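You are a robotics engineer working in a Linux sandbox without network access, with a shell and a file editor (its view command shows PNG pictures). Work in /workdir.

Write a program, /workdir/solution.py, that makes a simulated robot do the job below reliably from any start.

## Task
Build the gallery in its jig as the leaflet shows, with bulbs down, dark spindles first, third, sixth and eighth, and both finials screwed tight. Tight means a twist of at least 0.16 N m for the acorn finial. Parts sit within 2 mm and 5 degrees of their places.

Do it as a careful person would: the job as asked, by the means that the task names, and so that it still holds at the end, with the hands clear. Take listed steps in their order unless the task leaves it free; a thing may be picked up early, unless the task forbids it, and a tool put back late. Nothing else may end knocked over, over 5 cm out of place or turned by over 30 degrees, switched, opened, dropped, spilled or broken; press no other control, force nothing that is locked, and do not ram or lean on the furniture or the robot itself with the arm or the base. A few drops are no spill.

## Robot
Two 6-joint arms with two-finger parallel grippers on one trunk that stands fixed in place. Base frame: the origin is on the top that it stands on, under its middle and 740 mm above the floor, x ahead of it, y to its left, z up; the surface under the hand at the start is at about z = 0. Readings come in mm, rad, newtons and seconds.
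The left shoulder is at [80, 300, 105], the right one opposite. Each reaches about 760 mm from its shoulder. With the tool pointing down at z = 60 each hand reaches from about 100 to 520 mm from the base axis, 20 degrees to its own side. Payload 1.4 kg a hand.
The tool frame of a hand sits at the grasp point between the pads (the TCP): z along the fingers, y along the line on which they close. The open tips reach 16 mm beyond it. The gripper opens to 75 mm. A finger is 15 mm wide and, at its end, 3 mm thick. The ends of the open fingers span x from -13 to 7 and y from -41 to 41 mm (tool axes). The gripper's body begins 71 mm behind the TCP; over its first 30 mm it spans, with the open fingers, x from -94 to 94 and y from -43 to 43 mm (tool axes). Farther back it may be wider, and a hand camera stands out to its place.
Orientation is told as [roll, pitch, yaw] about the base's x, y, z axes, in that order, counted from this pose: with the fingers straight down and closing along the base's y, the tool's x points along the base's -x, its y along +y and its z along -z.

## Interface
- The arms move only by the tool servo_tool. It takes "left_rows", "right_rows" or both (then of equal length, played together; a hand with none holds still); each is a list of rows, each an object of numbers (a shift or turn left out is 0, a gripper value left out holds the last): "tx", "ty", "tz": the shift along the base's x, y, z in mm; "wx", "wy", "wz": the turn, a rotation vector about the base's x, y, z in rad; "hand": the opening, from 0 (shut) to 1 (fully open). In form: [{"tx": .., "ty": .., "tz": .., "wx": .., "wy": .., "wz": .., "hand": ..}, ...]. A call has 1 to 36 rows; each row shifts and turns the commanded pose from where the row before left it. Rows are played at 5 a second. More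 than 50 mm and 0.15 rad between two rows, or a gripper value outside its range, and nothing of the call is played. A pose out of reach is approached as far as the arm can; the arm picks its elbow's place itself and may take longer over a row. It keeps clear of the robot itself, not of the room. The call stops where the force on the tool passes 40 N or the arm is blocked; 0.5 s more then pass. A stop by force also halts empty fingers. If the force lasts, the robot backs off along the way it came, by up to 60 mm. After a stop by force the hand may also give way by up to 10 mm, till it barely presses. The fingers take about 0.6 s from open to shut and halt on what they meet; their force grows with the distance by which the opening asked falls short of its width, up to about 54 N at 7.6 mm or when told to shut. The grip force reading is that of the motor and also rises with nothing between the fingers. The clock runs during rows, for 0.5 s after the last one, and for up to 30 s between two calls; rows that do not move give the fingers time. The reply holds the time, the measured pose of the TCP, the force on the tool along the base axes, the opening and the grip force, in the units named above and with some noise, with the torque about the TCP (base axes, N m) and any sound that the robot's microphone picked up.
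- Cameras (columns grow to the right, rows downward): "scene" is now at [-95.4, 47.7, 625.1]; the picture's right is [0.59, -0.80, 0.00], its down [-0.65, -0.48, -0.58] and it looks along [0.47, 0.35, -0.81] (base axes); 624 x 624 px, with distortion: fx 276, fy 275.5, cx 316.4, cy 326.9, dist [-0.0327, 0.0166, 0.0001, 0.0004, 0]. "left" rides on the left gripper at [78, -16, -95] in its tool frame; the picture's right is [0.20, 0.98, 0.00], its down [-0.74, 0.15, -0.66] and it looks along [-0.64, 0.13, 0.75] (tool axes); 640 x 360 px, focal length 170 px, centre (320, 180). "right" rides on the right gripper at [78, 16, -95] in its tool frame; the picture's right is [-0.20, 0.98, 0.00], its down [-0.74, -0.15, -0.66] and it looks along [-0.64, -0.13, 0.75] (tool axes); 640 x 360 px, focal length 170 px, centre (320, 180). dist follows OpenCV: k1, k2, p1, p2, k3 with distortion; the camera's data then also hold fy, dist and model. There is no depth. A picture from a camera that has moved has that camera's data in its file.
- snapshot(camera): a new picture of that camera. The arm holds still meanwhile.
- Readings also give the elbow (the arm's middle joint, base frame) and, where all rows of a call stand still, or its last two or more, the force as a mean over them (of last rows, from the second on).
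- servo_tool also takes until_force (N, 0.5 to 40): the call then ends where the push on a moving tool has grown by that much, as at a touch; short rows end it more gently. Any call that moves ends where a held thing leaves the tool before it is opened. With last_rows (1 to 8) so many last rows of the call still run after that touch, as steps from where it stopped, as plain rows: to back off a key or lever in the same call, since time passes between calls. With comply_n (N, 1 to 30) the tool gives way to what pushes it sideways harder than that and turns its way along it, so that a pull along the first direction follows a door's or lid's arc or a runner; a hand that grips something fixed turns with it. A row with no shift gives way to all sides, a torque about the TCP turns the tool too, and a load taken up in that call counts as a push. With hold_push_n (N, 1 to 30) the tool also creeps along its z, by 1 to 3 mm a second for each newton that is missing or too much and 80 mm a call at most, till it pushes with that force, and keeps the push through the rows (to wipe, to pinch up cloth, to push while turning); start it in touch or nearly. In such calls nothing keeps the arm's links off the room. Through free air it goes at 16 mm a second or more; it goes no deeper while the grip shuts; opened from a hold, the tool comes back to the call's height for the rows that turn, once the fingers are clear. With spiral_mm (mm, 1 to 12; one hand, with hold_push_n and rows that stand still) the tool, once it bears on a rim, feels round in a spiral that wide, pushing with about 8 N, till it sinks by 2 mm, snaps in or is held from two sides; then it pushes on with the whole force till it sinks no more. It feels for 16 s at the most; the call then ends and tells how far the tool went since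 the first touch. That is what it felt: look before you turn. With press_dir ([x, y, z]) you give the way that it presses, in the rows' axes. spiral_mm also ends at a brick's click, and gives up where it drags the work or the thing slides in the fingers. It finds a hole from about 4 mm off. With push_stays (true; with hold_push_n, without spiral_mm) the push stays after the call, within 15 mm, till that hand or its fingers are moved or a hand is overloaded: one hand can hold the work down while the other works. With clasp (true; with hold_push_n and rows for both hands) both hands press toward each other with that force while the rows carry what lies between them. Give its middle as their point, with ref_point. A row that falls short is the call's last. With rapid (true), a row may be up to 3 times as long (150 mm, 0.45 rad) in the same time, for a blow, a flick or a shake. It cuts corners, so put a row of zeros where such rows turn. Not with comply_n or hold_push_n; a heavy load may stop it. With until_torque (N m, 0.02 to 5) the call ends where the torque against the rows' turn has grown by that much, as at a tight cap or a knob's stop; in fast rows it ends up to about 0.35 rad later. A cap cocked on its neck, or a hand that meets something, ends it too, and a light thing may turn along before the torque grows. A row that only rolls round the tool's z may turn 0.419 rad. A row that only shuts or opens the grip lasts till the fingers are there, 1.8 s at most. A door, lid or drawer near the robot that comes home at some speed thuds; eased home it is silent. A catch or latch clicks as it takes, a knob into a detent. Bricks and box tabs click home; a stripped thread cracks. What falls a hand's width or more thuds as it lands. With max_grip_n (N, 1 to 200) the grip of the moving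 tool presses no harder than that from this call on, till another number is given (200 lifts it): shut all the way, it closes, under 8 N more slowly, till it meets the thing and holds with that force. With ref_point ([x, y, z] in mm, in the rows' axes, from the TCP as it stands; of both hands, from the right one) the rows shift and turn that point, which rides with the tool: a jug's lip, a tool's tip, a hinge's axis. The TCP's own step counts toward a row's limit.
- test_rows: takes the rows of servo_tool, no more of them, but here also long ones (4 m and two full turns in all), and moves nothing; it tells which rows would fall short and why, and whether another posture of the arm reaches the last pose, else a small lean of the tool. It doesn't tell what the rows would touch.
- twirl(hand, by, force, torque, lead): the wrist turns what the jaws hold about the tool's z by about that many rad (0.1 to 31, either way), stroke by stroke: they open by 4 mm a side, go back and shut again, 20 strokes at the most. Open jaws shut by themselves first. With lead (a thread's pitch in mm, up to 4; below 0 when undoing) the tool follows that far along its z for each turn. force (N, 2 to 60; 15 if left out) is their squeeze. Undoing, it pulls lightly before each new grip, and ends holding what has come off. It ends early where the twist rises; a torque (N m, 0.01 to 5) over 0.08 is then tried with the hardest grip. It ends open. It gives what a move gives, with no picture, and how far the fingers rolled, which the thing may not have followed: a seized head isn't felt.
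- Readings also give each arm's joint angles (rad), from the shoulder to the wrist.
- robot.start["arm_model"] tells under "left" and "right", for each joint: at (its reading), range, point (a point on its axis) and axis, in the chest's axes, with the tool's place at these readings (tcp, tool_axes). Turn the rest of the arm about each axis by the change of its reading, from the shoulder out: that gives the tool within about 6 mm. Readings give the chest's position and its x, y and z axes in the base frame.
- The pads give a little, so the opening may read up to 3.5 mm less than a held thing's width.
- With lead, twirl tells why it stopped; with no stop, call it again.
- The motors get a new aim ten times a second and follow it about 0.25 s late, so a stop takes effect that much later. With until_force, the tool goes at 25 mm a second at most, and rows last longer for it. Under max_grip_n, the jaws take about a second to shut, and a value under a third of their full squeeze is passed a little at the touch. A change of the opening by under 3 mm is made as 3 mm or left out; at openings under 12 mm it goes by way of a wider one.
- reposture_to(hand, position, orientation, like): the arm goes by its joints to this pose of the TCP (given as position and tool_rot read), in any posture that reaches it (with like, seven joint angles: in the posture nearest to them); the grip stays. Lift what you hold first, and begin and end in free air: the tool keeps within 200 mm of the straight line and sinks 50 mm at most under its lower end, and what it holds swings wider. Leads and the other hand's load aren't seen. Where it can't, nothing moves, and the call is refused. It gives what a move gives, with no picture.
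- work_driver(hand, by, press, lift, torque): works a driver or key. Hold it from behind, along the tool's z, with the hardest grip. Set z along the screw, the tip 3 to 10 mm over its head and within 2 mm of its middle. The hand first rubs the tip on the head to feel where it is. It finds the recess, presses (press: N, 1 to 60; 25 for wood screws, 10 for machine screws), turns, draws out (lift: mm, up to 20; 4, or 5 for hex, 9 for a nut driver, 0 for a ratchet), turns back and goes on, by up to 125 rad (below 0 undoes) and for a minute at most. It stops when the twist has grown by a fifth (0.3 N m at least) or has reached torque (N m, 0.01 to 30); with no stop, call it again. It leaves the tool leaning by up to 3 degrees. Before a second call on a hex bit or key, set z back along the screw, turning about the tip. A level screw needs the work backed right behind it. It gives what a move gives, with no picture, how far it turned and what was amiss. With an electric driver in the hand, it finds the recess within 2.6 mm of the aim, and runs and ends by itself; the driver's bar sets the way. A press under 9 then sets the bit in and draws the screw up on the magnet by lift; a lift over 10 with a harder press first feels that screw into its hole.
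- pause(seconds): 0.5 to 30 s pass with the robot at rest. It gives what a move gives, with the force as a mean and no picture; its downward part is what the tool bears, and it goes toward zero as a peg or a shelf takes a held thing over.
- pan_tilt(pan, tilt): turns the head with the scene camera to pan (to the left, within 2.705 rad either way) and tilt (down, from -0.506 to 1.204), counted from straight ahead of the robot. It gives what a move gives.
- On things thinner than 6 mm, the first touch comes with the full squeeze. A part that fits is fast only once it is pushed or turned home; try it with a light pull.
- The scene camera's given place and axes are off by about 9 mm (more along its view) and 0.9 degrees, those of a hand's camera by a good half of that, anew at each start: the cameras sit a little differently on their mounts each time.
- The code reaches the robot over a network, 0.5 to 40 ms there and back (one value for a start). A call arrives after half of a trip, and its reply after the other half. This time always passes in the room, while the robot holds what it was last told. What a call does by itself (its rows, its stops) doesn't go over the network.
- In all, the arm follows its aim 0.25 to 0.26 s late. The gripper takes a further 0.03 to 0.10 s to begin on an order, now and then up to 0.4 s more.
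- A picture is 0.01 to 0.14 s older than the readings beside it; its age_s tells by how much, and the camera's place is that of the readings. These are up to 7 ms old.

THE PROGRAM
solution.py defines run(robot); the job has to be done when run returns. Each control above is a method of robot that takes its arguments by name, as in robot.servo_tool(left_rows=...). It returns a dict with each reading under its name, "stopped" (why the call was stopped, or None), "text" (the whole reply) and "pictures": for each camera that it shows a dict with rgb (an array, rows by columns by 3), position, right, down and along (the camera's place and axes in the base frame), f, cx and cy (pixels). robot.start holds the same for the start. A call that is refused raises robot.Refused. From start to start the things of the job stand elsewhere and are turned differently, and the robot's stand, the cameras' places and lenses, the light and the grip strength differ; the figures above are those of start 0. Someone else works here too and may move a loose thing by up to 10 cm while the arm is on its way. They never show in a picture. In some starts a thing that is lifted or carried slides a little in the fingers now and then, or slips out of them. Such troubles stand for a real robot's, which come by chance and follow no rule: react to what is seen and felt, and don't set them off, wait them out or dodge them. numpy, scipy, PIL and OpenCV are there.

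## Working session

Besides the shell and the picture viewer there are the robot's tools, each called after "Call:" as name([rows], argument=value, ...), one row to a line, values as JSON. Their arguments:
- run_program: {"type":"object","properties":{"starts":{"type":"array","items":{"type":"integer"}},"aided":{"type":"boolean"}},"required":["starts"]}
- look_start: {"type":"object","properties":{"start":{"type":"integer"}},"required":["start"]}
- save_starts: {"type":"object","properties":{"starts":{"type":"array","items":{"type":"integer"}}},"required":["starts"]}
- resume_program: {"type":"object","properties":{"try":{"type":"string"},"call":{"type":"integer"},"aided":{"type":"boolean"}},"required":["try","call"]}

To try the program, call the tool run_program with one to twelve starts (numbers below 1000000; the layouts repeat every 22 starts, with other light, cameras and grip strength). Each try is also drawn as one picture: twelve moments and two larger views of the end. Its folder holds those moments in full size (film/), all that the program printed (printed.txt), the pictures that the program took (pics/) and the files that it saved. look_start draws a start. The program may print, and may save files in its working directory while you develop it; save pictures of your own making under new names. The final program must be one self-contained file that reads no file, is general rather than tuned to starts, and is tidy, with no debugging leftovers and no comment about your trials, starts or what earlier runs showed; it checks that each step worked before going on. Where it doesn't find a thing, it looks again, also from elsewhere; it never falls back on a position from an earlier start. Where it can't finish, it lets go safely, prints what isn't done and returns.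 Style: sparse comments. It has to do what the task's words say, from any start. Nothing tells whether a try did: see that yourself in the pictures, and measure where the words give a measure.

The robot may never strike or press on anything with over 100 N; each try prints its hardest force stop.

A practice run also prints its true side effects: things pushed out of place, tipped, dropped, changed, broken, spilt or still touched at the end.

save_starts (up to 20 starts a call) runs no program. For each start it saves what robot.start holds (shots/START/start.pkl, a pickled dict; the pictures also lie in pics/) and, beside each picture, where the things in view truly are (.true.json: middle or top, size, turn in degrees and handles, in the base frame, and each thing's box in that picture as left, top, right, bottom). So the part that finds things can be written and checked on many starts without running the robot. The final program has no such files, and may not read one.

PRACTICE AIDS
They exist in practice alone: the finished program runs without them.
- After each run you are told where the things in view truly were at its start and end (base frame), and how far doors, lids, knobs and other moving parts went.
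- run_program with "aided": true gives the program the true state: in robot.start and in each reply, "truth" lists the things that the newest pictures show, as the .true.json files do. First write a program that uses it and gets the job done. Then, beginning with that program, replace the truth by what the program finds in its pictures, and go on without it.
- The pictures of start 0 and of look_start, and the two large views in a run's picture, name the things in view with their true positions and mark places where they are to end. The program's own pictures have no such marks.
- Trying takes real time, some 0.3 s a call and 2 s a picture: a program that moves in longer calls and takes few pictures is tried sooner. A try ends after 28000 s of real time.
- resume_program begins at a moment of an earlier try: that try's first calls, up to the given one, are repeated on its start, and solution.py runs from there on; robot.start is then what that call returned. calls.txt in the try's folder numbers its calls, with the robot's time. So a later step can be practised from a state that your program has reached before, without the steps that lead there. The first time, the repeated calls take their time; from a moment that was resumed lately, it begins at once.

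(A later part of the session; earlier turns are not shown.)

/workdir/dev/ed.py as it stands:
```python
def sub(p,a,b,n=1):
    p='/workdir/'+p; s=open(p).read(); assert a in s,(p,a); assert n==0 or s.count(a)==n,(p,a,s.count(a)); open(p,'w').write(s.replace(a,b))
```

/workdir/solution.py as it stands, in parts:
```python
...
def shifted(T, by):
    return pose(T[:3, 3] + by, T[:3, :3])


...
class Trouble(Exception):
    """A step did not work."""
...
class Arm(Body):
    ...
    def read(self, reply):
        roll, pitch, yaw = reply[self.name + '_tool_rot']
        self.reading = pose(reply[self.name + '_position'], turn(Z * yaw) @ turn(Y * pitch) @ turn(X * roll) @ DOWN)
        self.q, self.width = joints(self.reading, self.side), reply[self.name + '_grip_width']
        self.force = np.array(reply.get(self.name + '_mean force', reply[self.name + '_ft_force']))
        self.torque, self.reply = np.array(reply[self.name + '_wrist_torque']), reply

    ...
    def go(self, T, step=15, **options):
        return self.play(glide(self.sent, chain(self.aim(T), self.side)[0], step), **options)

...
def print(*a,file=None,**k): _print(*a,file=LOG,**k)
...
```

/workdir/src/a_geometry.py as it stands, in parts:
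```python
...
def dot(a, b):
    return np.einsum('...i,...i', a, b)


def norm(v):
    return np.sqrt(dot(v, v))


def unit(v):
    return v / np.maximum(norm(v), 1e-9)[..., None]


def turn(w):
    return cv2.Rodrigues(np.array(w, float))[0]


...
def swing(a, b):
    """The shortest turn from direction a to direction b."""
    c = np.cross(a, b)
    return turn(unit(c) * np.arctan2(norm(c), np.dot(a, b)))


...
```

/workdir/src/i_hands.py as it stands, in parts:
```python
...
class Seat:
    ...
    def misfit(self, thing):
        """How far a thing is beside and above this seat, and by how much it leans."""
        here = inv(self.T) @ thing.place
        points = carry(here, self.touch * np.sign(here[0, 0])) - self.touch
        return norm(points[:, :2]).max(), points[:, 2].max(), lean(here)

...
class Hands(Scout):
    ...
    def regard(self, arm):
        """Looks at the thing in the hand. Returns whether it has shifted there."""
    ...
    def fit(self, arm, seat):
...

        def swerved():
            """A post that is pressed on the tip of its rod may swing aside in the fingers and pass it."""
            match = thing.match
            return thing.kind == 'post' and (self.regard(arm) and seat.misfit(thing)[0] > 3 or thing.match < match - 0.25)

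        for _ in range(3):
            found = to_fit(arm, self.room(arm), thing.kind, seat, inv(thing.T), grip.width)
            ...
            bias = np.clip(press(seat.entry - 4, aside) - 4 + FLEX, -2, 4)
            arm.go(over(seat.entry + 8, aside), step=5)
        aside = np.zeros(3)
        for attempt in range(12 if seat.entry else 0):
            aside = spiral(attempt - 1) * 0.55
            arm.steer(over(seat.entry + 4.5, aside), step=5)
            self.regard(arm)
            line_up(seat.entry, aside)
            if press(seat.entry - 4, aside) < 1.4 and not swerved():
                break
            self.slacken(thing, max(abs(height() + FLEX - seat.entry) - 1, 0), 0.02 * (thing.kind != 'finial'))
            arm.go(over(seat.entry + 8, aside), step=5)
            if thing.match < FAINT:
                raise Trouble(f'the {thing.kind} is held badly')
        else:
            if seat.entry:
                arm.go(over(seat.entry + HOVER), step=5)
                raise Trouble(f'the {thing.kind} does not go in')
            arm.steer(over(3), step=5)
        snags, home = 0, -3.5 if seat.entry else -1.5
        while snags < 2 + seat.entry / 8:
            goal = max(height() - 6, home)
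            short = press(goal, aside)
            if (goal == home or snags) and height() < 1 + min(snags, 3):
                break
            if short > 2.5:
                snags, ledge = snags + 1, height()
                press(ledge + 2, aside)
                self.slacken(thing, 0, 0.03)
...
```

```bash
cd /workdir; python - <<'EOF'
exec(open('dev/ed.py').read())
sub('src/i_hands.py','''        def swerved():
            """A post that is pressed on the tip of its rod may swing aside in the fingers and pass it."""
            match = thing.match
            return thing.kind == 'post' and (self.regard(arm) and seat.misfit(thing)[0] > 3 or thing.match < match - 0.25)

''','')
sub('src/i_hands.py',' < 1.4 and not swerved():',' < 1.4:')
sub('src/i_hands.py','''        snags, home = 0, -3.5 if seat.entry else -1.5
''','''        snags, home, match = 0, -3.5 if seat.entry else -1.5, thing.match
        if thing.kind == 'post' and seat.entry and (self.regard(arm) and seat.misfit(thing)[0] > 4 or thing.match < match - 0.25):
            arm.go(shifted(arm.tool, Z * 20), step=5)
            raise Trouble('the post has swung aside on the tip of its rod')
''')
EOF
python dev/build.py devlib.py exp_base.py full.py; python -c "import ast;ast.parse(open('solution.py').read())"
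```

```text
(no output)
```

Call:
run_program(starts=[600,601,602,603,604,605,606,607,608,609,610,611])

```text
start 600: the program ran to its end; ended at 1257 s after 862 calls; force stops 0; side effects: none; picture: runs/050_start600/film.png
truly, at the start (base frame, mm): gallery jig middle [335.0, 330.0, 18.0], turned -90.0 degrees; gallery foot rail middle [335.0, 550.0, 62.0], turned 0.0 degrees; gallery top rail middle [335.0, 625.0, 17.0], turned 0.0 degrees; end post middle [218.0, 734.0, 39.0], turned -52.0 degrees; end post middle [374.0, 722.0, 39.0], turned 29.0 degrees; dark spindle middle [235.0, 90.0, 51.0], turned -90.0 degrees; dark spindle middle [290.0, 90.0, 51.0], turned -90.0 degrees; dark spindle middle [345.0, 90.0, 51.0], turned -90.0 degrees; dark spindle middle [400.0, 90.0, 51.0], turned -90.0 degrees; pale spindle middle [235.0, 15.0, 51.0], turned -90.0 degrees; pale spindle middle [290.0, 15.0, 51.0], turned -90.0 degrees; pale spindle middle [345.0, 15.0, 51.0], turned -90.0 degrees; pale spindle middle [400.0, 15.0, 51.0], turned -90.0 degrees; acorn finial middle [528.0, 743.0, 14.0], turned -70.0 degrees; acorn finial middle [450.0, 705.0, 25.0], turned -180.0 degrees; gallery leaflet middle [627.0, 411.0, 133.0], turned -89.0 degrees
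truly, at the end (base frame, mm): gallery jig middle [335.0, 330.0, 18.0], turned -90.0 degrees; gallery foot rail middle [335.0, 330.0, 79.0], turned 90.0 degrees; gallery top rail middle [335.0, 330.0, 114.0], turned 90.0 degrees; end post middle [336.0, 458.0, 76.0], turned -53.0 degrees; end post middle [335.0, 203.0, 76.0], turned -67.0 degrees; dark spindle middle [335.0, 428.0, 76.0], turned 45.0 degrees; dark spindle middle [335.0, 372.0, 76.0], turned -45.0 degrees; dark spindle middle [335.0, 288.0, 76.0], turned -63.0 degrees; dark spindle middle [335.0, 232.0, 76.0], turned -61.0 degrees; pale spindle middle [335.0, 400.0, 76.0], turned -15.0 degrees; pale spindle middle [335.0, 344.0, 76.0], turned -46.0 degrees; pale spindle middle [335.0, 316.0, 76.0], turned -46.0 degrees; pale spindle middle [335.0, 260.0, 76.0], turned -43.0 degrees; acorn finial middle [335.0, 203.0, 138.0], turned 15.0 degrees; acorn finial middle [335.0, 457.0, 138.0], turned 16.0 degrees; left gallery parts board middle [335.0, 645.0, 5.0], turned -90.0 degrees
truly, parts that move: vice jaw slides from 0 (shut) to 80 (open) mm: -0 at the start, -0 to -0 on the way, -0 at the end; vice screw bar turns from 0 (shut) to 200 (open) degrees: -0 at the start, -0 to -0 on the way, -0 at the end
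done 14 t 1256.6

start 601: the program ran to its end; ended at 1276 s after 848 calls; force stops 0; side effects: none; picture: runs/050_start601/film.png
truly, at the start (base frame, mm): gallery jig middle [235.0, 330.0, 18.0], turned -90.0 degrees; gallery foot rail middle [235.0, 550.0, 62.0], turned 0.0 degrees; gallery top rail middle [235.0, 625.0, 17.0], turned 0.0 degrees; end post middle [102.0, 831.0, 11.0], turned -171.0 degrees; end post middle [254.0, 781.0, 39.0], turned -116.0 degrees; dark spindle middle [135.0, 90.0, 51.0], turned -90.0 degrees; dark spindle middle [190.0, 90.0, 51.0], turned -90.0 degrees; dark spindle middle [245.0, 90.0, 51.0], turned -90.0 degrees; dark spindle middle [300.0, 90.0, 51.0], turned -90.0 degrees; pale spindle middle [135.0, 15.0, 51.0], turned -90.0 degrees; pale spindle middle [190.0, 15.0, 51.0], turned -90.0 degrees; pale spindle middle [245.0, 15.0, 51.0], turned -90.0 degrees; pale spindle middle [300.0, 15.0, 51.0], turned -90.0 degrees; acorn finial middle [327.0, 821.0, 13.0], turned 134.0 degrees; acorn finial middle [431.0, 727.0, 12.0], turned -95.0 degrees; gallery leaflet middle [515.0, 356.0, 133.0], turned -90.0 degrees
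truly, at the end (base frame, mm): gallery jig middle [235.0, 330.0, 18.0], turned -90.0 degrees; gallery foot rail middle [235.0, 330.0, 79.0], turned 90.0 degrees; gallery top rail middle [235.0, 331.0, 114.0], turned 90.0 degrees; end post middle [235.0, 204.0, 76.0], turned -83.0 degrees; end post middle [235.0, 457.0, 76.0], turned -128.0 degrees; dark spindle middle [235.0, 428.0, 76.0], turned 59.0 degrees; dark spindle middle [235.0, 372.0, 76.0], turned 59.0 degrees; dark spindle middle [235.0, 288.0, 76.0], turned -30.0 degrees; dark spindle middle [235.0, 232.0, 76.0], turned -61.0 degrees; pale spindle middle [235.0, 400.0, 76.0], turned 74.0 degrees; pale spindle middle [235.0, 344.0, 76.0], turned 59.0 degrees; pale spindle middle [235.0, 316.0, 76.0], turned -91.0 degrees; pale spindle middle [235.0, 260.0, 76.0], turned -46.0 degrees; acorn finial middle [235.0, 203.0, 138.0], turned 14.0 degrees; acorn finial middle [235.0, 457.0, 138.0], turned 126.0 degrees; left gallery parts board middle [235.0, 645.0, 5.0], turned -90.0 degrees
truly, parts that move: vice jaw slides from 0 (shut) to 80 (open) mm: -0 at the start, -0 to -0 on the way, -0 at the end
done 14 t 1275.5

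start 602: the program ran to its end; ended at 1263 s after 883 calls; force stops 0; side effects: none; picture: runs/050_start602/film.png
truly, at the start (base frame, mm): gallery jig middle [335.0, 330.0, 18.0], turned -90.0 degrees; gallery foot rail middle [295.0, 546.0, 62.0], turned -172.0 degrees; gallery top rail middle [335.0, 625.0, 17.0], turned 0.0 degrees; end post middle [219.0, 722.0, 39.0], turned -121.0 degrees; end post middle [439.0, 786.0, 39.0], turned 58.0 degrees; dark spindle middle [235.0, 90.0, 51.0], turned -90.0 degrees; dark spindle middle [290.0, 90.0, 51.0], turned -90.0 degrees; dark spindle middle [345.0, 90.0, 51.0], turned -90.0 degrees; dark spindle middle [400.0, 90.0, 51.0], turned -90.0 degrees; pale spindle middle [235.0, 15.0, 51.0], turned -90.0 degrees; pale spindle middle [290.0, 15.0, 51.0], turned -90.0 degrees; pale spindle middle [345.0, 15.0, 51.0], turned -90.0 degrees; pale spindle middle [400.0, 15.0, 51.0], turned -90.0 degrees; acorn finial middle [386.0, 768.0, 25.0], turned 4.0 degrees; acorn finial middle [488.0, 745.0, 25.0], turned -140.0 degrees; gallery leaflet middle [631.0, 286.0, 133.0], turned -90.0 degrees
truly, at the end (base frame, mm): gallery jig middle [335.0, 330.0, 18.0], turned -90.0 degrees; gallery foot rail middle [335.0, 330.0, 79.0], turned -90.0 degrees; gallery top rail middle [335.0, 330.0, 114.0], turned 90.0 degrees; end post middle [335.0, 458.0, 76.0], turned -127.0 degrees; end post middle [334.0, 203.0, 76.0], turned -66.0 degrees; dark spindle middle [335.0, 428.0, 76.0], turned 45.0 degrees; dark spindle middle [335.0, 372.0, 76.0], turned -45.0 degrees; dark spindle middle [335.0, 288.0, 76.0], turned -60.0 degrees; dark spindle middle [335.0, 232.0, 76.0], turned -59.0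 degrees; pale spindle middle [335.0, 400.0, 76.0], turned -15.0 degrees; pale spindle middle [335.0, 344.0, 76.0], turned -45.0 degrees; pale spindle middle [335.0, 316.0, 76.0], turned -45.0 degrees; pale spindle middle [335.0, 260.0, 76.0], turned -46.0 degrees; acorn finial middle [335.0, 457.0, 138.0], turned -174.0 degrees; acorn finial middle [335.0, 203.0, 138.0], turned 12.0 degrees; left gallery parts board middle [335.0, 645.0, 5.0], turned -90.0 degrees
truly, parts that move: vice jaw slides from 0 (shut) to 80 (open) mm: -0 at the start, -0 to -0 on the way, -0 at the end; vice screw bar turns from 0 (shut) to 200 (open) degrees: -0 at the start, -0 to -0 on the way, -0 at the end
done 14 t 1263.2

start 603: the program ran to its end; ended at 1175 s after 778 calls; force stops 0; side effects: none; picture: runs/050_start603/film.png
truly, at the start (base frame, mm): gallery jig middle [235.0, 330.0, 18.0], turned -90.0 degrees; gallery foot rail middle [235.0, 550.0, 62.0], turned 0.0 degrees; gallery top rail middle [235.0, 625.0, 17.0], turned 0.0 degrees; end post middle [149.0, 764.0, 39.0], turned -47.0 degrees; end post middle [247.0, 680.0, 39.0], turned 5.0 degrees; dark spindle middle [135.0, 90.0, 51.0], turned -90.0 degrees; dark spindle middle [190.0, 90.0, 51.0], turned -90.0 degrees; dark spindle middle [245.0, 90.0, 51.0], turned -90.0 degrees; dark spindle middle [300.0, 90.0, 51.0], turned -90.0 degrees; pale spindle middle [135.0, 15.0, 51.0], turned -90.0 degrees; pale spindle middle [190.0, 15.0, 51.0], turned -90.0 degrees; pale spindle middle [245.0, 15.0, 51.0], turned -90.0 degrees; pale spindle middle [300.0, 15.0, 51.0], turned -90.0 degrees; acorn finial middle [349.0, 779.0, 25.0], turned 135.0 degrees; acorn finial middle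 [350.0, 705.0, 25.0], turned -180.0 degrees; gallery leaflet middle [525.0, 343.0, 133.0], turned -92.0 degrees
truly, at the end (base frame, mm): gallery jig middle [235.0, 330.0, 18.0], turned -90.0 degrees; gallery foot rail middle [235.0, 330.0, 79.0], turned 90.0 degrees; gallery top rail middle [235.0, 331.0, 114.0], turned 90.0 degrees; end post middle [234.0, 204.0, 76.0], turned -172.0 degrees; end post middle [235.0, 457.0, 76.0], turned -5.0 degrees; dark spindle middle [235.0, 429.0, 76.0], turned 76.0 degrees; dark spindle middle [235.0, 373.0, 76.0], turned 60.0 degrees; dark spindle middle [235.0, 289.0, 76.0], turned -54.0 degrees; dark spindle middle [235.0, 233.0, 76.0], turned -58.0 degrees; pale spindle middle [235.0, 401.0, 76.0], turned 71.0 degrees; pale spindle middle [235.0, 345.0, 76.0], turned -15.0 degrees; pale spindle middle [235.0, 317.0, 76.0], turned -88.0 degrees; pale spindle middle [235.0, 261.0, 76.0], turned -87.0 degrees; acorn finial middle [235.0, 203.0, 138.0], turned -106.0 degrees; acorn finial middle [235.0, 457.0, 138.0], turned 21.0 degrees; left gallery parts board middle [235.0, 645.0, 5.0], turned -90.0 degrees
truly, parts that move: vice jaw slides from 0 (shut) to 80 (open) mm: -0 at the start, -0 to -0 on the way, -0 at the end
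done 14 t 1175.4

start 604: the program ran to its end; ended at 1377 s after 954 calls; force stops 0; side effects: none; picture: runs/050_start604/film.png
truly, at the start (base frame, mm): gallery jig middle [335.0, 330.0, 18.0], turned -90.0 degrees; gallery foot rail middle [335.0, 550.0, 62.0], turned 0.0 degrees; gallery top rail middle [335.0, 625.0, 17.0], turned 0.0 degrees; end post middle [129.0, 681.0, 11.0], turned 91.0 degrees; end post middle [292.0, 755.0, 39.0], turned -150.0 degrees; dark spindle middle [235.0, 90.0, 51.0], turned -90.0 degrees; dark spindle middle [290.0, 90.0, 51.0], turned -90.0 degrees; dark spindle middle [345.0, 90.0, 51.0], turned -90.0 degrees; dark spindle middle [400.0, 90.0, 51.0], turned -90.0 degrees; pale spindle middle [235.0, 15.0, 51.0], turned -90.0 degrees; pale spindle middle [290.0, 15.0, 51.0], turned -90.0 degrees; pale spindle middle [345.0, 15.0, 51.0], turned -90.0 degrees; pale spindle middle [400.0, 15.0, 51.0], turned -90.0 degrees; acorn finial middle [417.0, 730.0, 25.0], turned -121.0 degrees; acorn finial middle [488.0, 749.0, 25.0], turned -172.0 degrees; gallery leaflet middle [619.0, 334.0, 133.0], turned -91.0 degrees
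truly, at the end (base frame, mm): gallery jig middle [335.0, 330.0, 18.0], turned -90.0 degrees; gallery foot rail middle [335.0, 330.0, 79.0], turned 90.0 degrees; gallery top rail middle [334.0, 330.0, 114.0], turned 90.0 degrees; end post middle [335.0, 458.0, 76.0], turned 171.0 degrees; end post middle [335.0, 203.0, 76.0], turned 98.0 degrees; dark spindle middle [335.0, 428.0, 76.0], turned 47.0 degrees; dark spindle middle [335.0, 372.0, 76.0], turned -46.0 degrees; dark spindle middle [335.0, 288.0, 76.0], turned -60.0 degrees; dark spindle middle [335.0, 232.0, 76.0], turned -60.0 degrees; pale spindle middle [335.0, 400.0, 76.0], turned -15.0 degrees; pale spindle middle [335.0, 344.0, 76.0], turned -45.0 degrees; pale spindle middle [335.0, 316.0, 76.0], turned -45.0 degrees; pale spindle middle [335.0, 260.0, 76.0], turned -45.0 degrees; acorn finial middle [335.0, 457.0, 138.0], turned 54.0 degrees; acorn finial middle [335.0, 203.0, 138.0], turned -30.0 degrees; left gallery parts board middle [335.0, 645.0, 5.0], turned -90.0 degrees
truly, parts that move: vice jaw slides from 0 (shut) to 80 (open) mm: -0 at the start, -0 to -0 on the way, -0 at the end
done 14 t 1376.7

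start 605: the program ran to its end; ended at 1221 s after 872 calls; force stops 0; side effects: none; picture: runs/050_start605/film.png
truly, at the start (base frame, mm): gallery jig middle [355.0, 321.0, 18.0], turned 1.0 degrees; gallery foot rail middle [318.0, 516.0, 62.0], turned 0.0 degrees; gallery top rail middle [318.0, 591.0, 17.0], turned 0.0 degrees; end post middle [187.0, 736.0, 39.0], turned 29.0 degrees; end post middle [350.0, 642.0, 39.0], turned -174.0 degrees; dark spindle middle [239.0, 88.0, 51.0], turned -91.0 degrees; dark spindle middle [294.0, 87.0, 51.0], turned -91.0 degrees; dark spindle middle [349.0, 86.0, 51.0], turned -91.0 degrees; dark spindle middle [404.0, 85.0, 51.0], turned -91.0 degrees; pale spindle middle [238.0, 13.0, 51.0], turned -91.0 degrees; pale spindle middle [293.0, 12.0, 51.0], turned -91.0 degrees; pale spindle middle [348.0, 11.0, 51.0], turned -91.0 degrees; pale spindle middle [403.0, 10.0, 51.0], turned -91.0 degrees; acorn finial middle [381.0, 696.0, 25.0], turned -54.0 degrees; acorn finial middle [453.0, 648.0, 25.0], turned -85.0 degrees; gallery leaflet middle [630.0, 303.0, 133.0], turned -90.0 degrees
truly, at the end (base frame, mm): gallery jig middle [355.0, 321.0, 18.0], turned 1.0 degrees; gallery foot rail middle [355.0, 321.0, 79.0], turned 1.0 degrees; gallery top rail middle [356.0, 321.0, 114.0], turned 1.0 degrees; end post middle [229.0, 318.0, 76.0], turned -15.0 degrees; end post middle [483.0, 323.0, 76.0], turned 137.0 degrees; dark spindle middle [454.0, 323.0, 76.0], turned -44.0 degrees; dark spindle middle [397.0, 322.0, 76.0], turned -51.0 degrees; dark spindle middle [314.0, 320.0, 76.0], turned -43.0 degrees; dark spindle middle [258.0, 319.0, 76.0], turned -44.0 degrees;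 pale spindle middle [426.0, 322.0, 76.0], turned -29.0 degrees; pale spindle middle [370.0, 321.0, 76.0], turned -29.0 degrees; pale spindle middle [341.0, 320.0, 76.0], turned -43.0 degrees; pale spindle middle [286.0, 320.0, 76.0], turned -29.0 degrees; acorn finial middle [482.0, 323.0, 138.0], turned 108.0 degrees; acorn finial middle [229.0, 318.0, 138.0], turned 104.0 degrees; left gallery parts board middle [317.0, 611.0, 5.0], turned -90.0 degrees
truly, parts that move: vice jaw slides from 0 (shut) to 80 (open) mm: -0 at the start, -0 to -0 on the way, -0 at the end; vice screw bar turns from 0 (shut) to 200 (open) degrees: -0 at the start, -0 to -0 on the way, -0 at the end
done 14 t 1220.6

start 606: the program ran to its end; ended at 1364 s after 1035 calls; force stops 0; side effects: none; picture: runs/050_start606/film.png
truly, at the start (base frame, mm): gallery jig middle [332.0, 115.0, 18.0], turned 165.0 degrees; gallery foot rail middle [318.0, 340.0, 62.0], turned -2.0 degrees; gallery top rail middle [321.0, 415.0, 17.0], turned -2.0 degrees; end post middle [249.0, 571.0, 39.0], turned 53.0 degrees; end post middle [330.0, 553.0, 39.0], turned 100.0 degrees; dark spindle middle [232.0, -139.0, 51.0], turned -90.0 degrees; dark spindle middle [287.0, -139.0, 51.0], turned -90.0 degrees; dark spindle middle [342.0, -139.0, 51.0], turned -90.0 degrees; dark spindle middle [397.0, -140.0, 51.0], turned -90.0 degrees; pale spindle middle [232.0, -214.0, 51.0], turned -90.0 degrees; pale spindle middle [287.0, -214.0, 51.0], turned -90.0 degrees; pale spindle middle [342.0, -214.0, 51.0], turned -90.0 degrees; pale spindle middle [397.0, -215.0, 51.0], turned -90.0 degrees; acorn finial middle [401.0, 538.0, 25.0], turned -28.0 degrees; acorn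 finial middle [484.0, 482.0, 25.0], turned 90.0 degrees; right gallery parts board middle [332.0, -214.0, 11.0], turned -90.0 degrees
truly, at the end (base frame, mm): gallery jig middle [332.0, 115.0, 18.0], turned 165.0 degrees; gallery foot rail middle [332.0, 115.0, 79.0], turned -15.0 degrees; gallery top rail middle [332.0, 115.0, 114.0], turned -15.0 degrees; end post middle [455.0, 82.0, 76.0], turned -28.0 degrees; end post middle [210.0, 148.0, 76.0], turned 35.0 degrees; dark spindle middle [427.0, 89.0, 76.0], turned -45.0 degrees; dark spindle middle [373.0, 104.0, 76.0], turned -62.0 degrees; dark spindle middle [292.0, 126.0, 76.0], turned -72.0 degrees; dark spindle middle [238.0, 141.0, 76.0], turned -148.0 degrees; pale spindle middle [400.0, 97.0, 76.0], turned -37.0 degrees; pale spindle middle [346.0, 111.0, 76.0], turned -75.0 degrees; pale spindle middle [319.0, 119.0, 76.0], turned -76.0 degrees; pale spindle middle [265.0, 133.0, 76.0], turned -87.0 degrees; acorn finial middle [455.0, 82.0, 138.0], turned 115.0 degrees; acorn finial middle [210.0, 148.0, 138.0], turned -124.0 degrees; left gallery parts board middle [321.0, 435.0, 5.0], turned -92.0 degrees
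done 14 t 1364.1

start 607: the program ran to its end; ended at 1154 s after 773 calls; force stops 0; side effects: none; picture: runs/050_start607/film.png
truly, at the start (base frame, mm): gallery jig middle [335.0, 330.0, 18.0], turned -90.0 degrees; gallery foot rail middle [335.0, 550.0, 62.0], turned 0.0 degrees; gallery top rail middle [384.0, 638.0, 17.0], turned 177.0 degrees; end post middle [245.0, 750.0, 39.0], turned 179.0 degrees; end post middle [347.0, 697.0, 39.0], turned -173.0 degrees; dark spindle middle [235.0, 90.0, 51.0], turned -90.0 degrees; dark spindle middle [290.0, 90.0, 51.0], turned -90.0 degrees; dark spindle middle [345.0, 90.0, 51.0], turned -90.0 degrees; dark spindle middle [400.0, 90.0, 51.0], turned -90.0 degrees; pale spindle middle [235.0, 15.0, 51.0], turned -90.0 degrees; pale spindle middle [290.0, 15.0, 51.0], turned -90.0 degrees; pale spindle middle [345.0, 15.0, 51.0], turned -90.0 degrees; pale spindle middle [400.0, 15.0, 51.0], turned -90.0 degrees; acorn finial middle [439.0, 734.0, 25.0], turned 87.0 degrees; acorn finial middle [490.0, 764.0, 25.0], turned 111.0 degrees; gallery leaflet middle [625.0, 330.0, 133.0], turned -90.0 degrees
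truly, at the end (base frame, mm): gallery jig middle [335.0, 330.0, 18.0], turned -90.0 degrees; gallery foot rail middle [335.0, 330.0, 79.0], turned 90.0 degrees; gallery top rail middle [335.0, 330.0, 114.0], turned -90.0 degrees; end post middle [335.0, 202.0, 76.0], turned 51.0 degrees; end post middle [335.0, 456.0, 76.0], turned -168.0 degrees; dark spindle middle [335.0, 428.0, 76.0], turned -75.0 degrees; dark spindle middle [335.0, 372.0, 76.0], turned -45.0 degrees; dark spindle middle [335.0, 288.0, 76.0], turned -60.0 degrees; dark spindle middle [335.0, 232.0, 76.0], turned -60.0 degrees; pale spindle middle [335.0, 400.0, 76.0], turned 60.0 degrees; pale spindle middle [335.0, 344.0, 76.0], turned -46.0 degrees; pale spindle middle [335.0, 316.0, 76.0], turned -45.0 degrees; pale spindle middle [335.0, 260.0, 76.0], turned -45.0 degrees; acorn finial middle [335.0, 457.0, 138.0], turned -77.0 degrees; acorn finial middle [335.0, 203.0, 138.0], turned -96.0 degrees; left gallery parts board middle [335.0, 645.0, 5.0], turned -90.0 degrees
truly, parts that move: vice jaw slides from 0 (shut) to 80 (open) mm: -0 at the start, -0 to -0 on the way, -0 at the end; vice screw bar turns from 0 (shut) to 200 (open) degrees: -0 at the start, -0 to -0 on the way, -0 at the end
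done 14 t 1153.6

start 608: the program ran to its end; ended at 1197 s after 833 calls; force stops 0; side effects: none; picture: runs/050_start608/film.png
truly, at the start (base frame, mm): gallery jig middle [335.0, 330.0, 18.0], turned -90.0 degrees; gallery foot rail middle [335.0, 550.0, 62.0], turned 0.0 degrees; gallery top rail middle [335.0, 625.0, 17.0], turned 0.0 degrees; end post middle [174.0, 711.0, 39.0], turned 82.0 degrees; end post middle [491.0, 787.0, 39.0], turned -168.0 degrees; dark spindle middle [235.0, 90.0, 51.0], turned -90.0 degrees; dark spindle middle [290.0, 90.0, 51.0], turned -90.0 degrees; dark spindle middle [345.0, 90.0, 51.0], turned -90.0 degrees; dark spindle middle [400.0, 90.0, 51.0], turned -90.0 degrees; pale spindle middle [235.0, 15.0, 51.0], turned -90.0 degrees; pale spindle middle [290.0, 15.0, 51.0], turned -90.0 degrees; pale spindle middle [345.0, 15.0, 51.0], turned -90.0 degrees; pale spindle middle [400.0, 15.0, 51.0], turned -90.0 degrees; acorn finial middle [396.0, 764.0, 25.0], turned 38.0 degrees; acorn finial middle [490.0, 724.0, 25.0], turned 14.0 degrees; gallery leaflet middle [630.0, 370.0, 133.0], turned -89.0 degrees
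truly, at the end (base frame, mm): gallery jig middle [335.0, 330.0, 18.0], turned -90.0 degrees; gallery foot rail middle [335.0, 330.0, 79.0], turned 90.0 degrees; gallery top rail middle [335.0, 330.0, 114.0], turned 90.0 degrees; end post middle [336.0, 457.0, 76.0], turned 65.0 degrees; end post middle [335.0, 203.0, 76.0], turned 63.0 degrees; dark spindle middle [335.0, 428.0, 76.0], turned -30.0 degrees; dark spindle middle [335.0, 372.0, 76.0], turned 30.0 degrees; dark spindle middle [335.0, 288.0, 76.0], turned -59.0 degrees; dark spindle middle [335.0, 232.0, 76.0], turned -61.0 degrees; pale spindle middle [335.0, 400.0, 76.0], turned 45.0 degrees; pale spindle middle [335.0, 344.0, 76.0], turned -45.0 degrees; pale spindle middle [335.0, 316.0, 76.0], turned -45.0 degrees; pale spindle middle [335.0, 260.0, 76.0], turned -45.0 degrees; acorn finial middle [335.0, 457.0, 138.0], turned -131.0 degrees; acorn finial middle [335.0, 203.0, 138.0], turned 169.0 degrees; left gallery parts board middle [335.0, 645.0, 5.0], turned -90.0 degrees
truly, parts that move: vice jaw slides from 0 (shut) to 80 (open) mm: -0 at the start, -0 to -0 on the way, -0 at the end; vice screw bar turns from 0 (shut) to 200 (open) degrees: -0 at the start, -0 to -0 on the way, -0 at the end
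done 14 t 1197.1

start 609: the program ran to its end; ended at 1245 s after 856 calls; force stops 0; side effects: none; picture: runs/050_start609/film.png
truly, at the start (base frame, mm): gallery jig middle [235.0, 330.0, 18.0], turned -90.0 degrees; gallery foot rail middle [235.0, 550.0, 62.0], turned 0.0 degrees; gallery top rail middle [235.0, 625.0, 17.0], turned 0.0 degrees; end post middle [108.0, 757.0, 39.0], turned -57.0 degrees; end post middle [255.0, 779.0, 39.0], turned 115.0 degrees; dark spindle middle [135.0, 90.0, 51.0], turned -90.0 degrees; dark spindle middle [190.0, 90.0, 51.0], turned -90.0 degrees; dark spindle middle [245.0, 90.0, 51.0], turned -90.0 degrees; dark spindle middle [300.0, 90.0, 51.0], turned -90.0 degrees; pale spindle middle [135.0, 15.0, 51.0], turned -90.0 degrees; pale spindle middle [190.0, 15.0, 51.0], turned -90.0 degrees; pale spindle middle [245.0, 15.0, 51.0], turned -90.0 degrees; pale spindle middle [300.0, 15.0, 51.0], turned -90.0 degrees; acorn finial middle [321.0, 753.0, 25.0], turned 107.0 degrees; acorn finial middle [351.0, 672.0, 25.0], turned -36.0 degrees; gallery leaflet middle [522.0, 406.0, 133.0], turned -93.0 degrees
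truly, at the end (base frame, mm): gallery jig middle [235.0, 330.0, 18.0], turned -90.0 degrees; gallery foot rail middle [235.0, 330.0, 79.0], turned 90.0 degrees; gallery top rail middle [235.0, 330.0, 114.0], turned 90.0 degrees; end post middle [236.0, 457.0, 76.0], turned -60.0 degrees; end post middle [234.0, 202.0, 76.0], turned -10.0 degrees; dark spindle middle [235.0, 428.0, 76.0], turned 60.0 degrees; dark spindle middle [235.0, 372.0, 76.0], turned 48.0 degrees; dark spindle middle [235.0, 288.0, 76.0], turned -44.0 degrees; dark spindle middle [235.0, 232.0, 76.0], turned -45.0 degrees; pale spindle middle [235.0, 400.0, 76.0], turned 60.0 degrees; pale spindle middle [235.0, 344.0, 76.0], turned -15.0 degrees; pale spindle middle [235.0, 316.0, 76.0], turned -28.0 degrees; pale spindle middle [235.0, 260.0, 76.0], turned -44.0 degrees; acorn finial middle [235.0, 203.0, 138.0], turned -128.0 degrees; acorn finial middle [235.0, 457.0, 138.0], turned 157.0 degrees; left gallery parts board middle [235.0, 645.0, 5.0], turned -90.0 degrees
truly, parts that move: vice jaw slides from 0 (shut) to 80 (open) mm: -0 at the start, -0 to -0 on the way, -0 at the end
done 14 t 1245.0

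start 610: the program ran to its end; ended at 1248 s after 855 calls; force stops 0; side effects: none; picture: runs/050_start610/film.png
truly, at the start (base frame, mm): gallery jig middle [235.0, 330.0, 18.0], turned -90.0 degrees; gallery foot rail middle [235.0, 550.0, 62.0], turned 0.0 degrees; gallery top rail middle [235.0, 625.0, 17.0], turned 0.0 degrees; end post middle [144.0, 730.0, 39.0], turned 103.0 degrees; end post middle [268.0, 759.0, 39.0], turned 178.0 degrees; dark spindle middle [138.0, 88.0, 51.0], turned -91.0 degrees; dark spindle middle [193.0, 87.0, 51.0], turned -91.0 degrees; dark spindle middle [248.0, 86.0, 51.0], turned -91.0 degrees; dark spindle middle [303.0, 85.0, 51.0], turned -91.0 degrees; pale spindle middle [137.0, 13.0, 51.0], turned -91.0 degrees; pale spindle middle [192.0, 12.0, 51.0], turned -91.0 degrees; pale spindle middle [247.0, 11.0, 51.0], turned -91.0 degrees; pale spindle middle [302.0, 10.0, 51.0], turned -91.0 degrees; acorn finial middle [414.0, 761.0, 20.0], turned -112.0 degrees; acorn finial middle [342.0, 682.0, 25.0], turned 50.0 degrees; gallery leaflet middle [531.0, 260.0, 133.0], turned -90.0 degrees
truly, at the end (base frame, mm): gallery jig middle [235.0, 330.0, 18.0], turned -90.0 degrees; gallery foot rail middle [235.0, 330.0, 79.0], turned 90.0 degrees; gallery top rail middle [235.0, 331.0, 114.0], turned 90.0 degrees; end post middle [235.0, 457.0, 76.0], turned 84.0 degrees; end post middle [235.0, 203.0, 76.0], turned 56.0 degrees; dark spindle middle [235.0, 428.0, 76.0], turned 60.0 degrees; dark spindle middle [235.0, 373.0, 76.0], turned -30.0 degrees; dark spindle middle [235.0, 289.0, 76.0], turned -45.0 degrees; dark spindle middle [235.0, 232.0, 76.0], turned -59.0 degrees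; pale spindle middle [235.0, 400.0, 76.0], turned 46.0 degrees; pale spindle middle [235.0, 344.0, 76.0], turned -14.0 degrees; pale spindle middle [235.0, 316.0, 76.0], turned -44.0 degrees; pale spindle middle [235.0, 260.0, 76.0], turned -44.0 degrees; acorn finial middle [235.0, 203.0, 138.0], turned 47.0 degrees; acorn finial middle [235.0, 457.0, 138.0], turned -102.0 degrees; left gallery parts board middle [235.0, 645.0, 5.0], turned -90.0 degrees
truly, parts that move: vice jaw slides from 0 (shut) to 80 (open) mm: -0 at the start, -0 to -0 on the way, -0 at the end
done 14 t 1248.3

start 611: the program ran to its end; ended at 1339 s after 988 calls; force stops 0; side effects: none; picture: runs/050_start611/film.png
truly, at the start (base frame, mm): gallery jig middle [404.0, 97.0, 18.0], turned -1.0 degrees; gallery foot rail middle [353.0, 299.0, 62.0], turned 1.0 degrees; gallery top rail middle [417.0, 538.0, 17.0], turned -172.0 degrees; end post middle [210.0, 523.0, 39.0], turned -174.0 degrees; end post middle [417.0, 373.0, 39.0], turned 31.0 degrees; dark spindle middle [284.0, -167.0, 51.0], turned -87.0 degrees; dark spindle middle [339.0, -164.0, 51.0], turned -87.0 degrees; dark spindle middle [394.0, -162.0, 51.0], turned -87.0 degrees; dark spindle middle [449.0, -159.0, 51.0], turned -87.0 degrees; pale spindle middle [288.0, -242.0, 51.0], turned -87.0 degrees; pale spindle middle [343.0, -239.0, 51.0], turned -87.0 degrees; pale spindle middle [398.0, -237.0, 51.0], turned -87.0 degrees; pale spindle middle [453.0, -234.0, 51.0], turned -87.0 degrees; acorn finial middle [463.0, 355.0, 25.0], turned 93.0 degrees; acorn finial middle [496.0, 425.0, 25.0], turned 160.0 degrees; right gallery parts board middle [388.0, -237.0, 11.0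], turned -87.0 degrees
truly, at the end (base frame, mm): gallery jig middle [404.0, 97.0, 18.0], turned -1.0 degrees; gallery foot rail middle [404.0, 97.0, 79.0], turned -1.0 degrees; gallery top rail middle [404.0, 97.0, 114.0], turned 179.0 degrees; end post middle [278.0, 100.0, 76.0], turned 112.0 degrees; end post middle [531.0, 94.0, 76.0], turned 35.0 degrees; dark spindle middle [502.0, 95.0, 76.0], turned -61.0 degrees; dark spindle middle [446.0, 96.0, 76.0], turned -61.0 degrees; dark spindle middle [362.0, 98.0, 76.0], turned -60.0 degrees; pale spindle middle [474.0, 96.0, 76.0], turned -47.0 degrees; pale spindle middle [418.0, 97.0, 76.0], turned -61.0 degrees; pale spindle middle [390.0, 97.0, 76.0], turned -60.0 degrees; acorn finial middle [531.0, 95.0, 138.0], turned -95.0 degrees; acorn finial middle [277.0, 99.0, 138.0], turned -39.0 degrees; left gallery parts board middle [352.0, 394.0, 5.0], turned -89.0 degrees
done 14 t 1338.9
```

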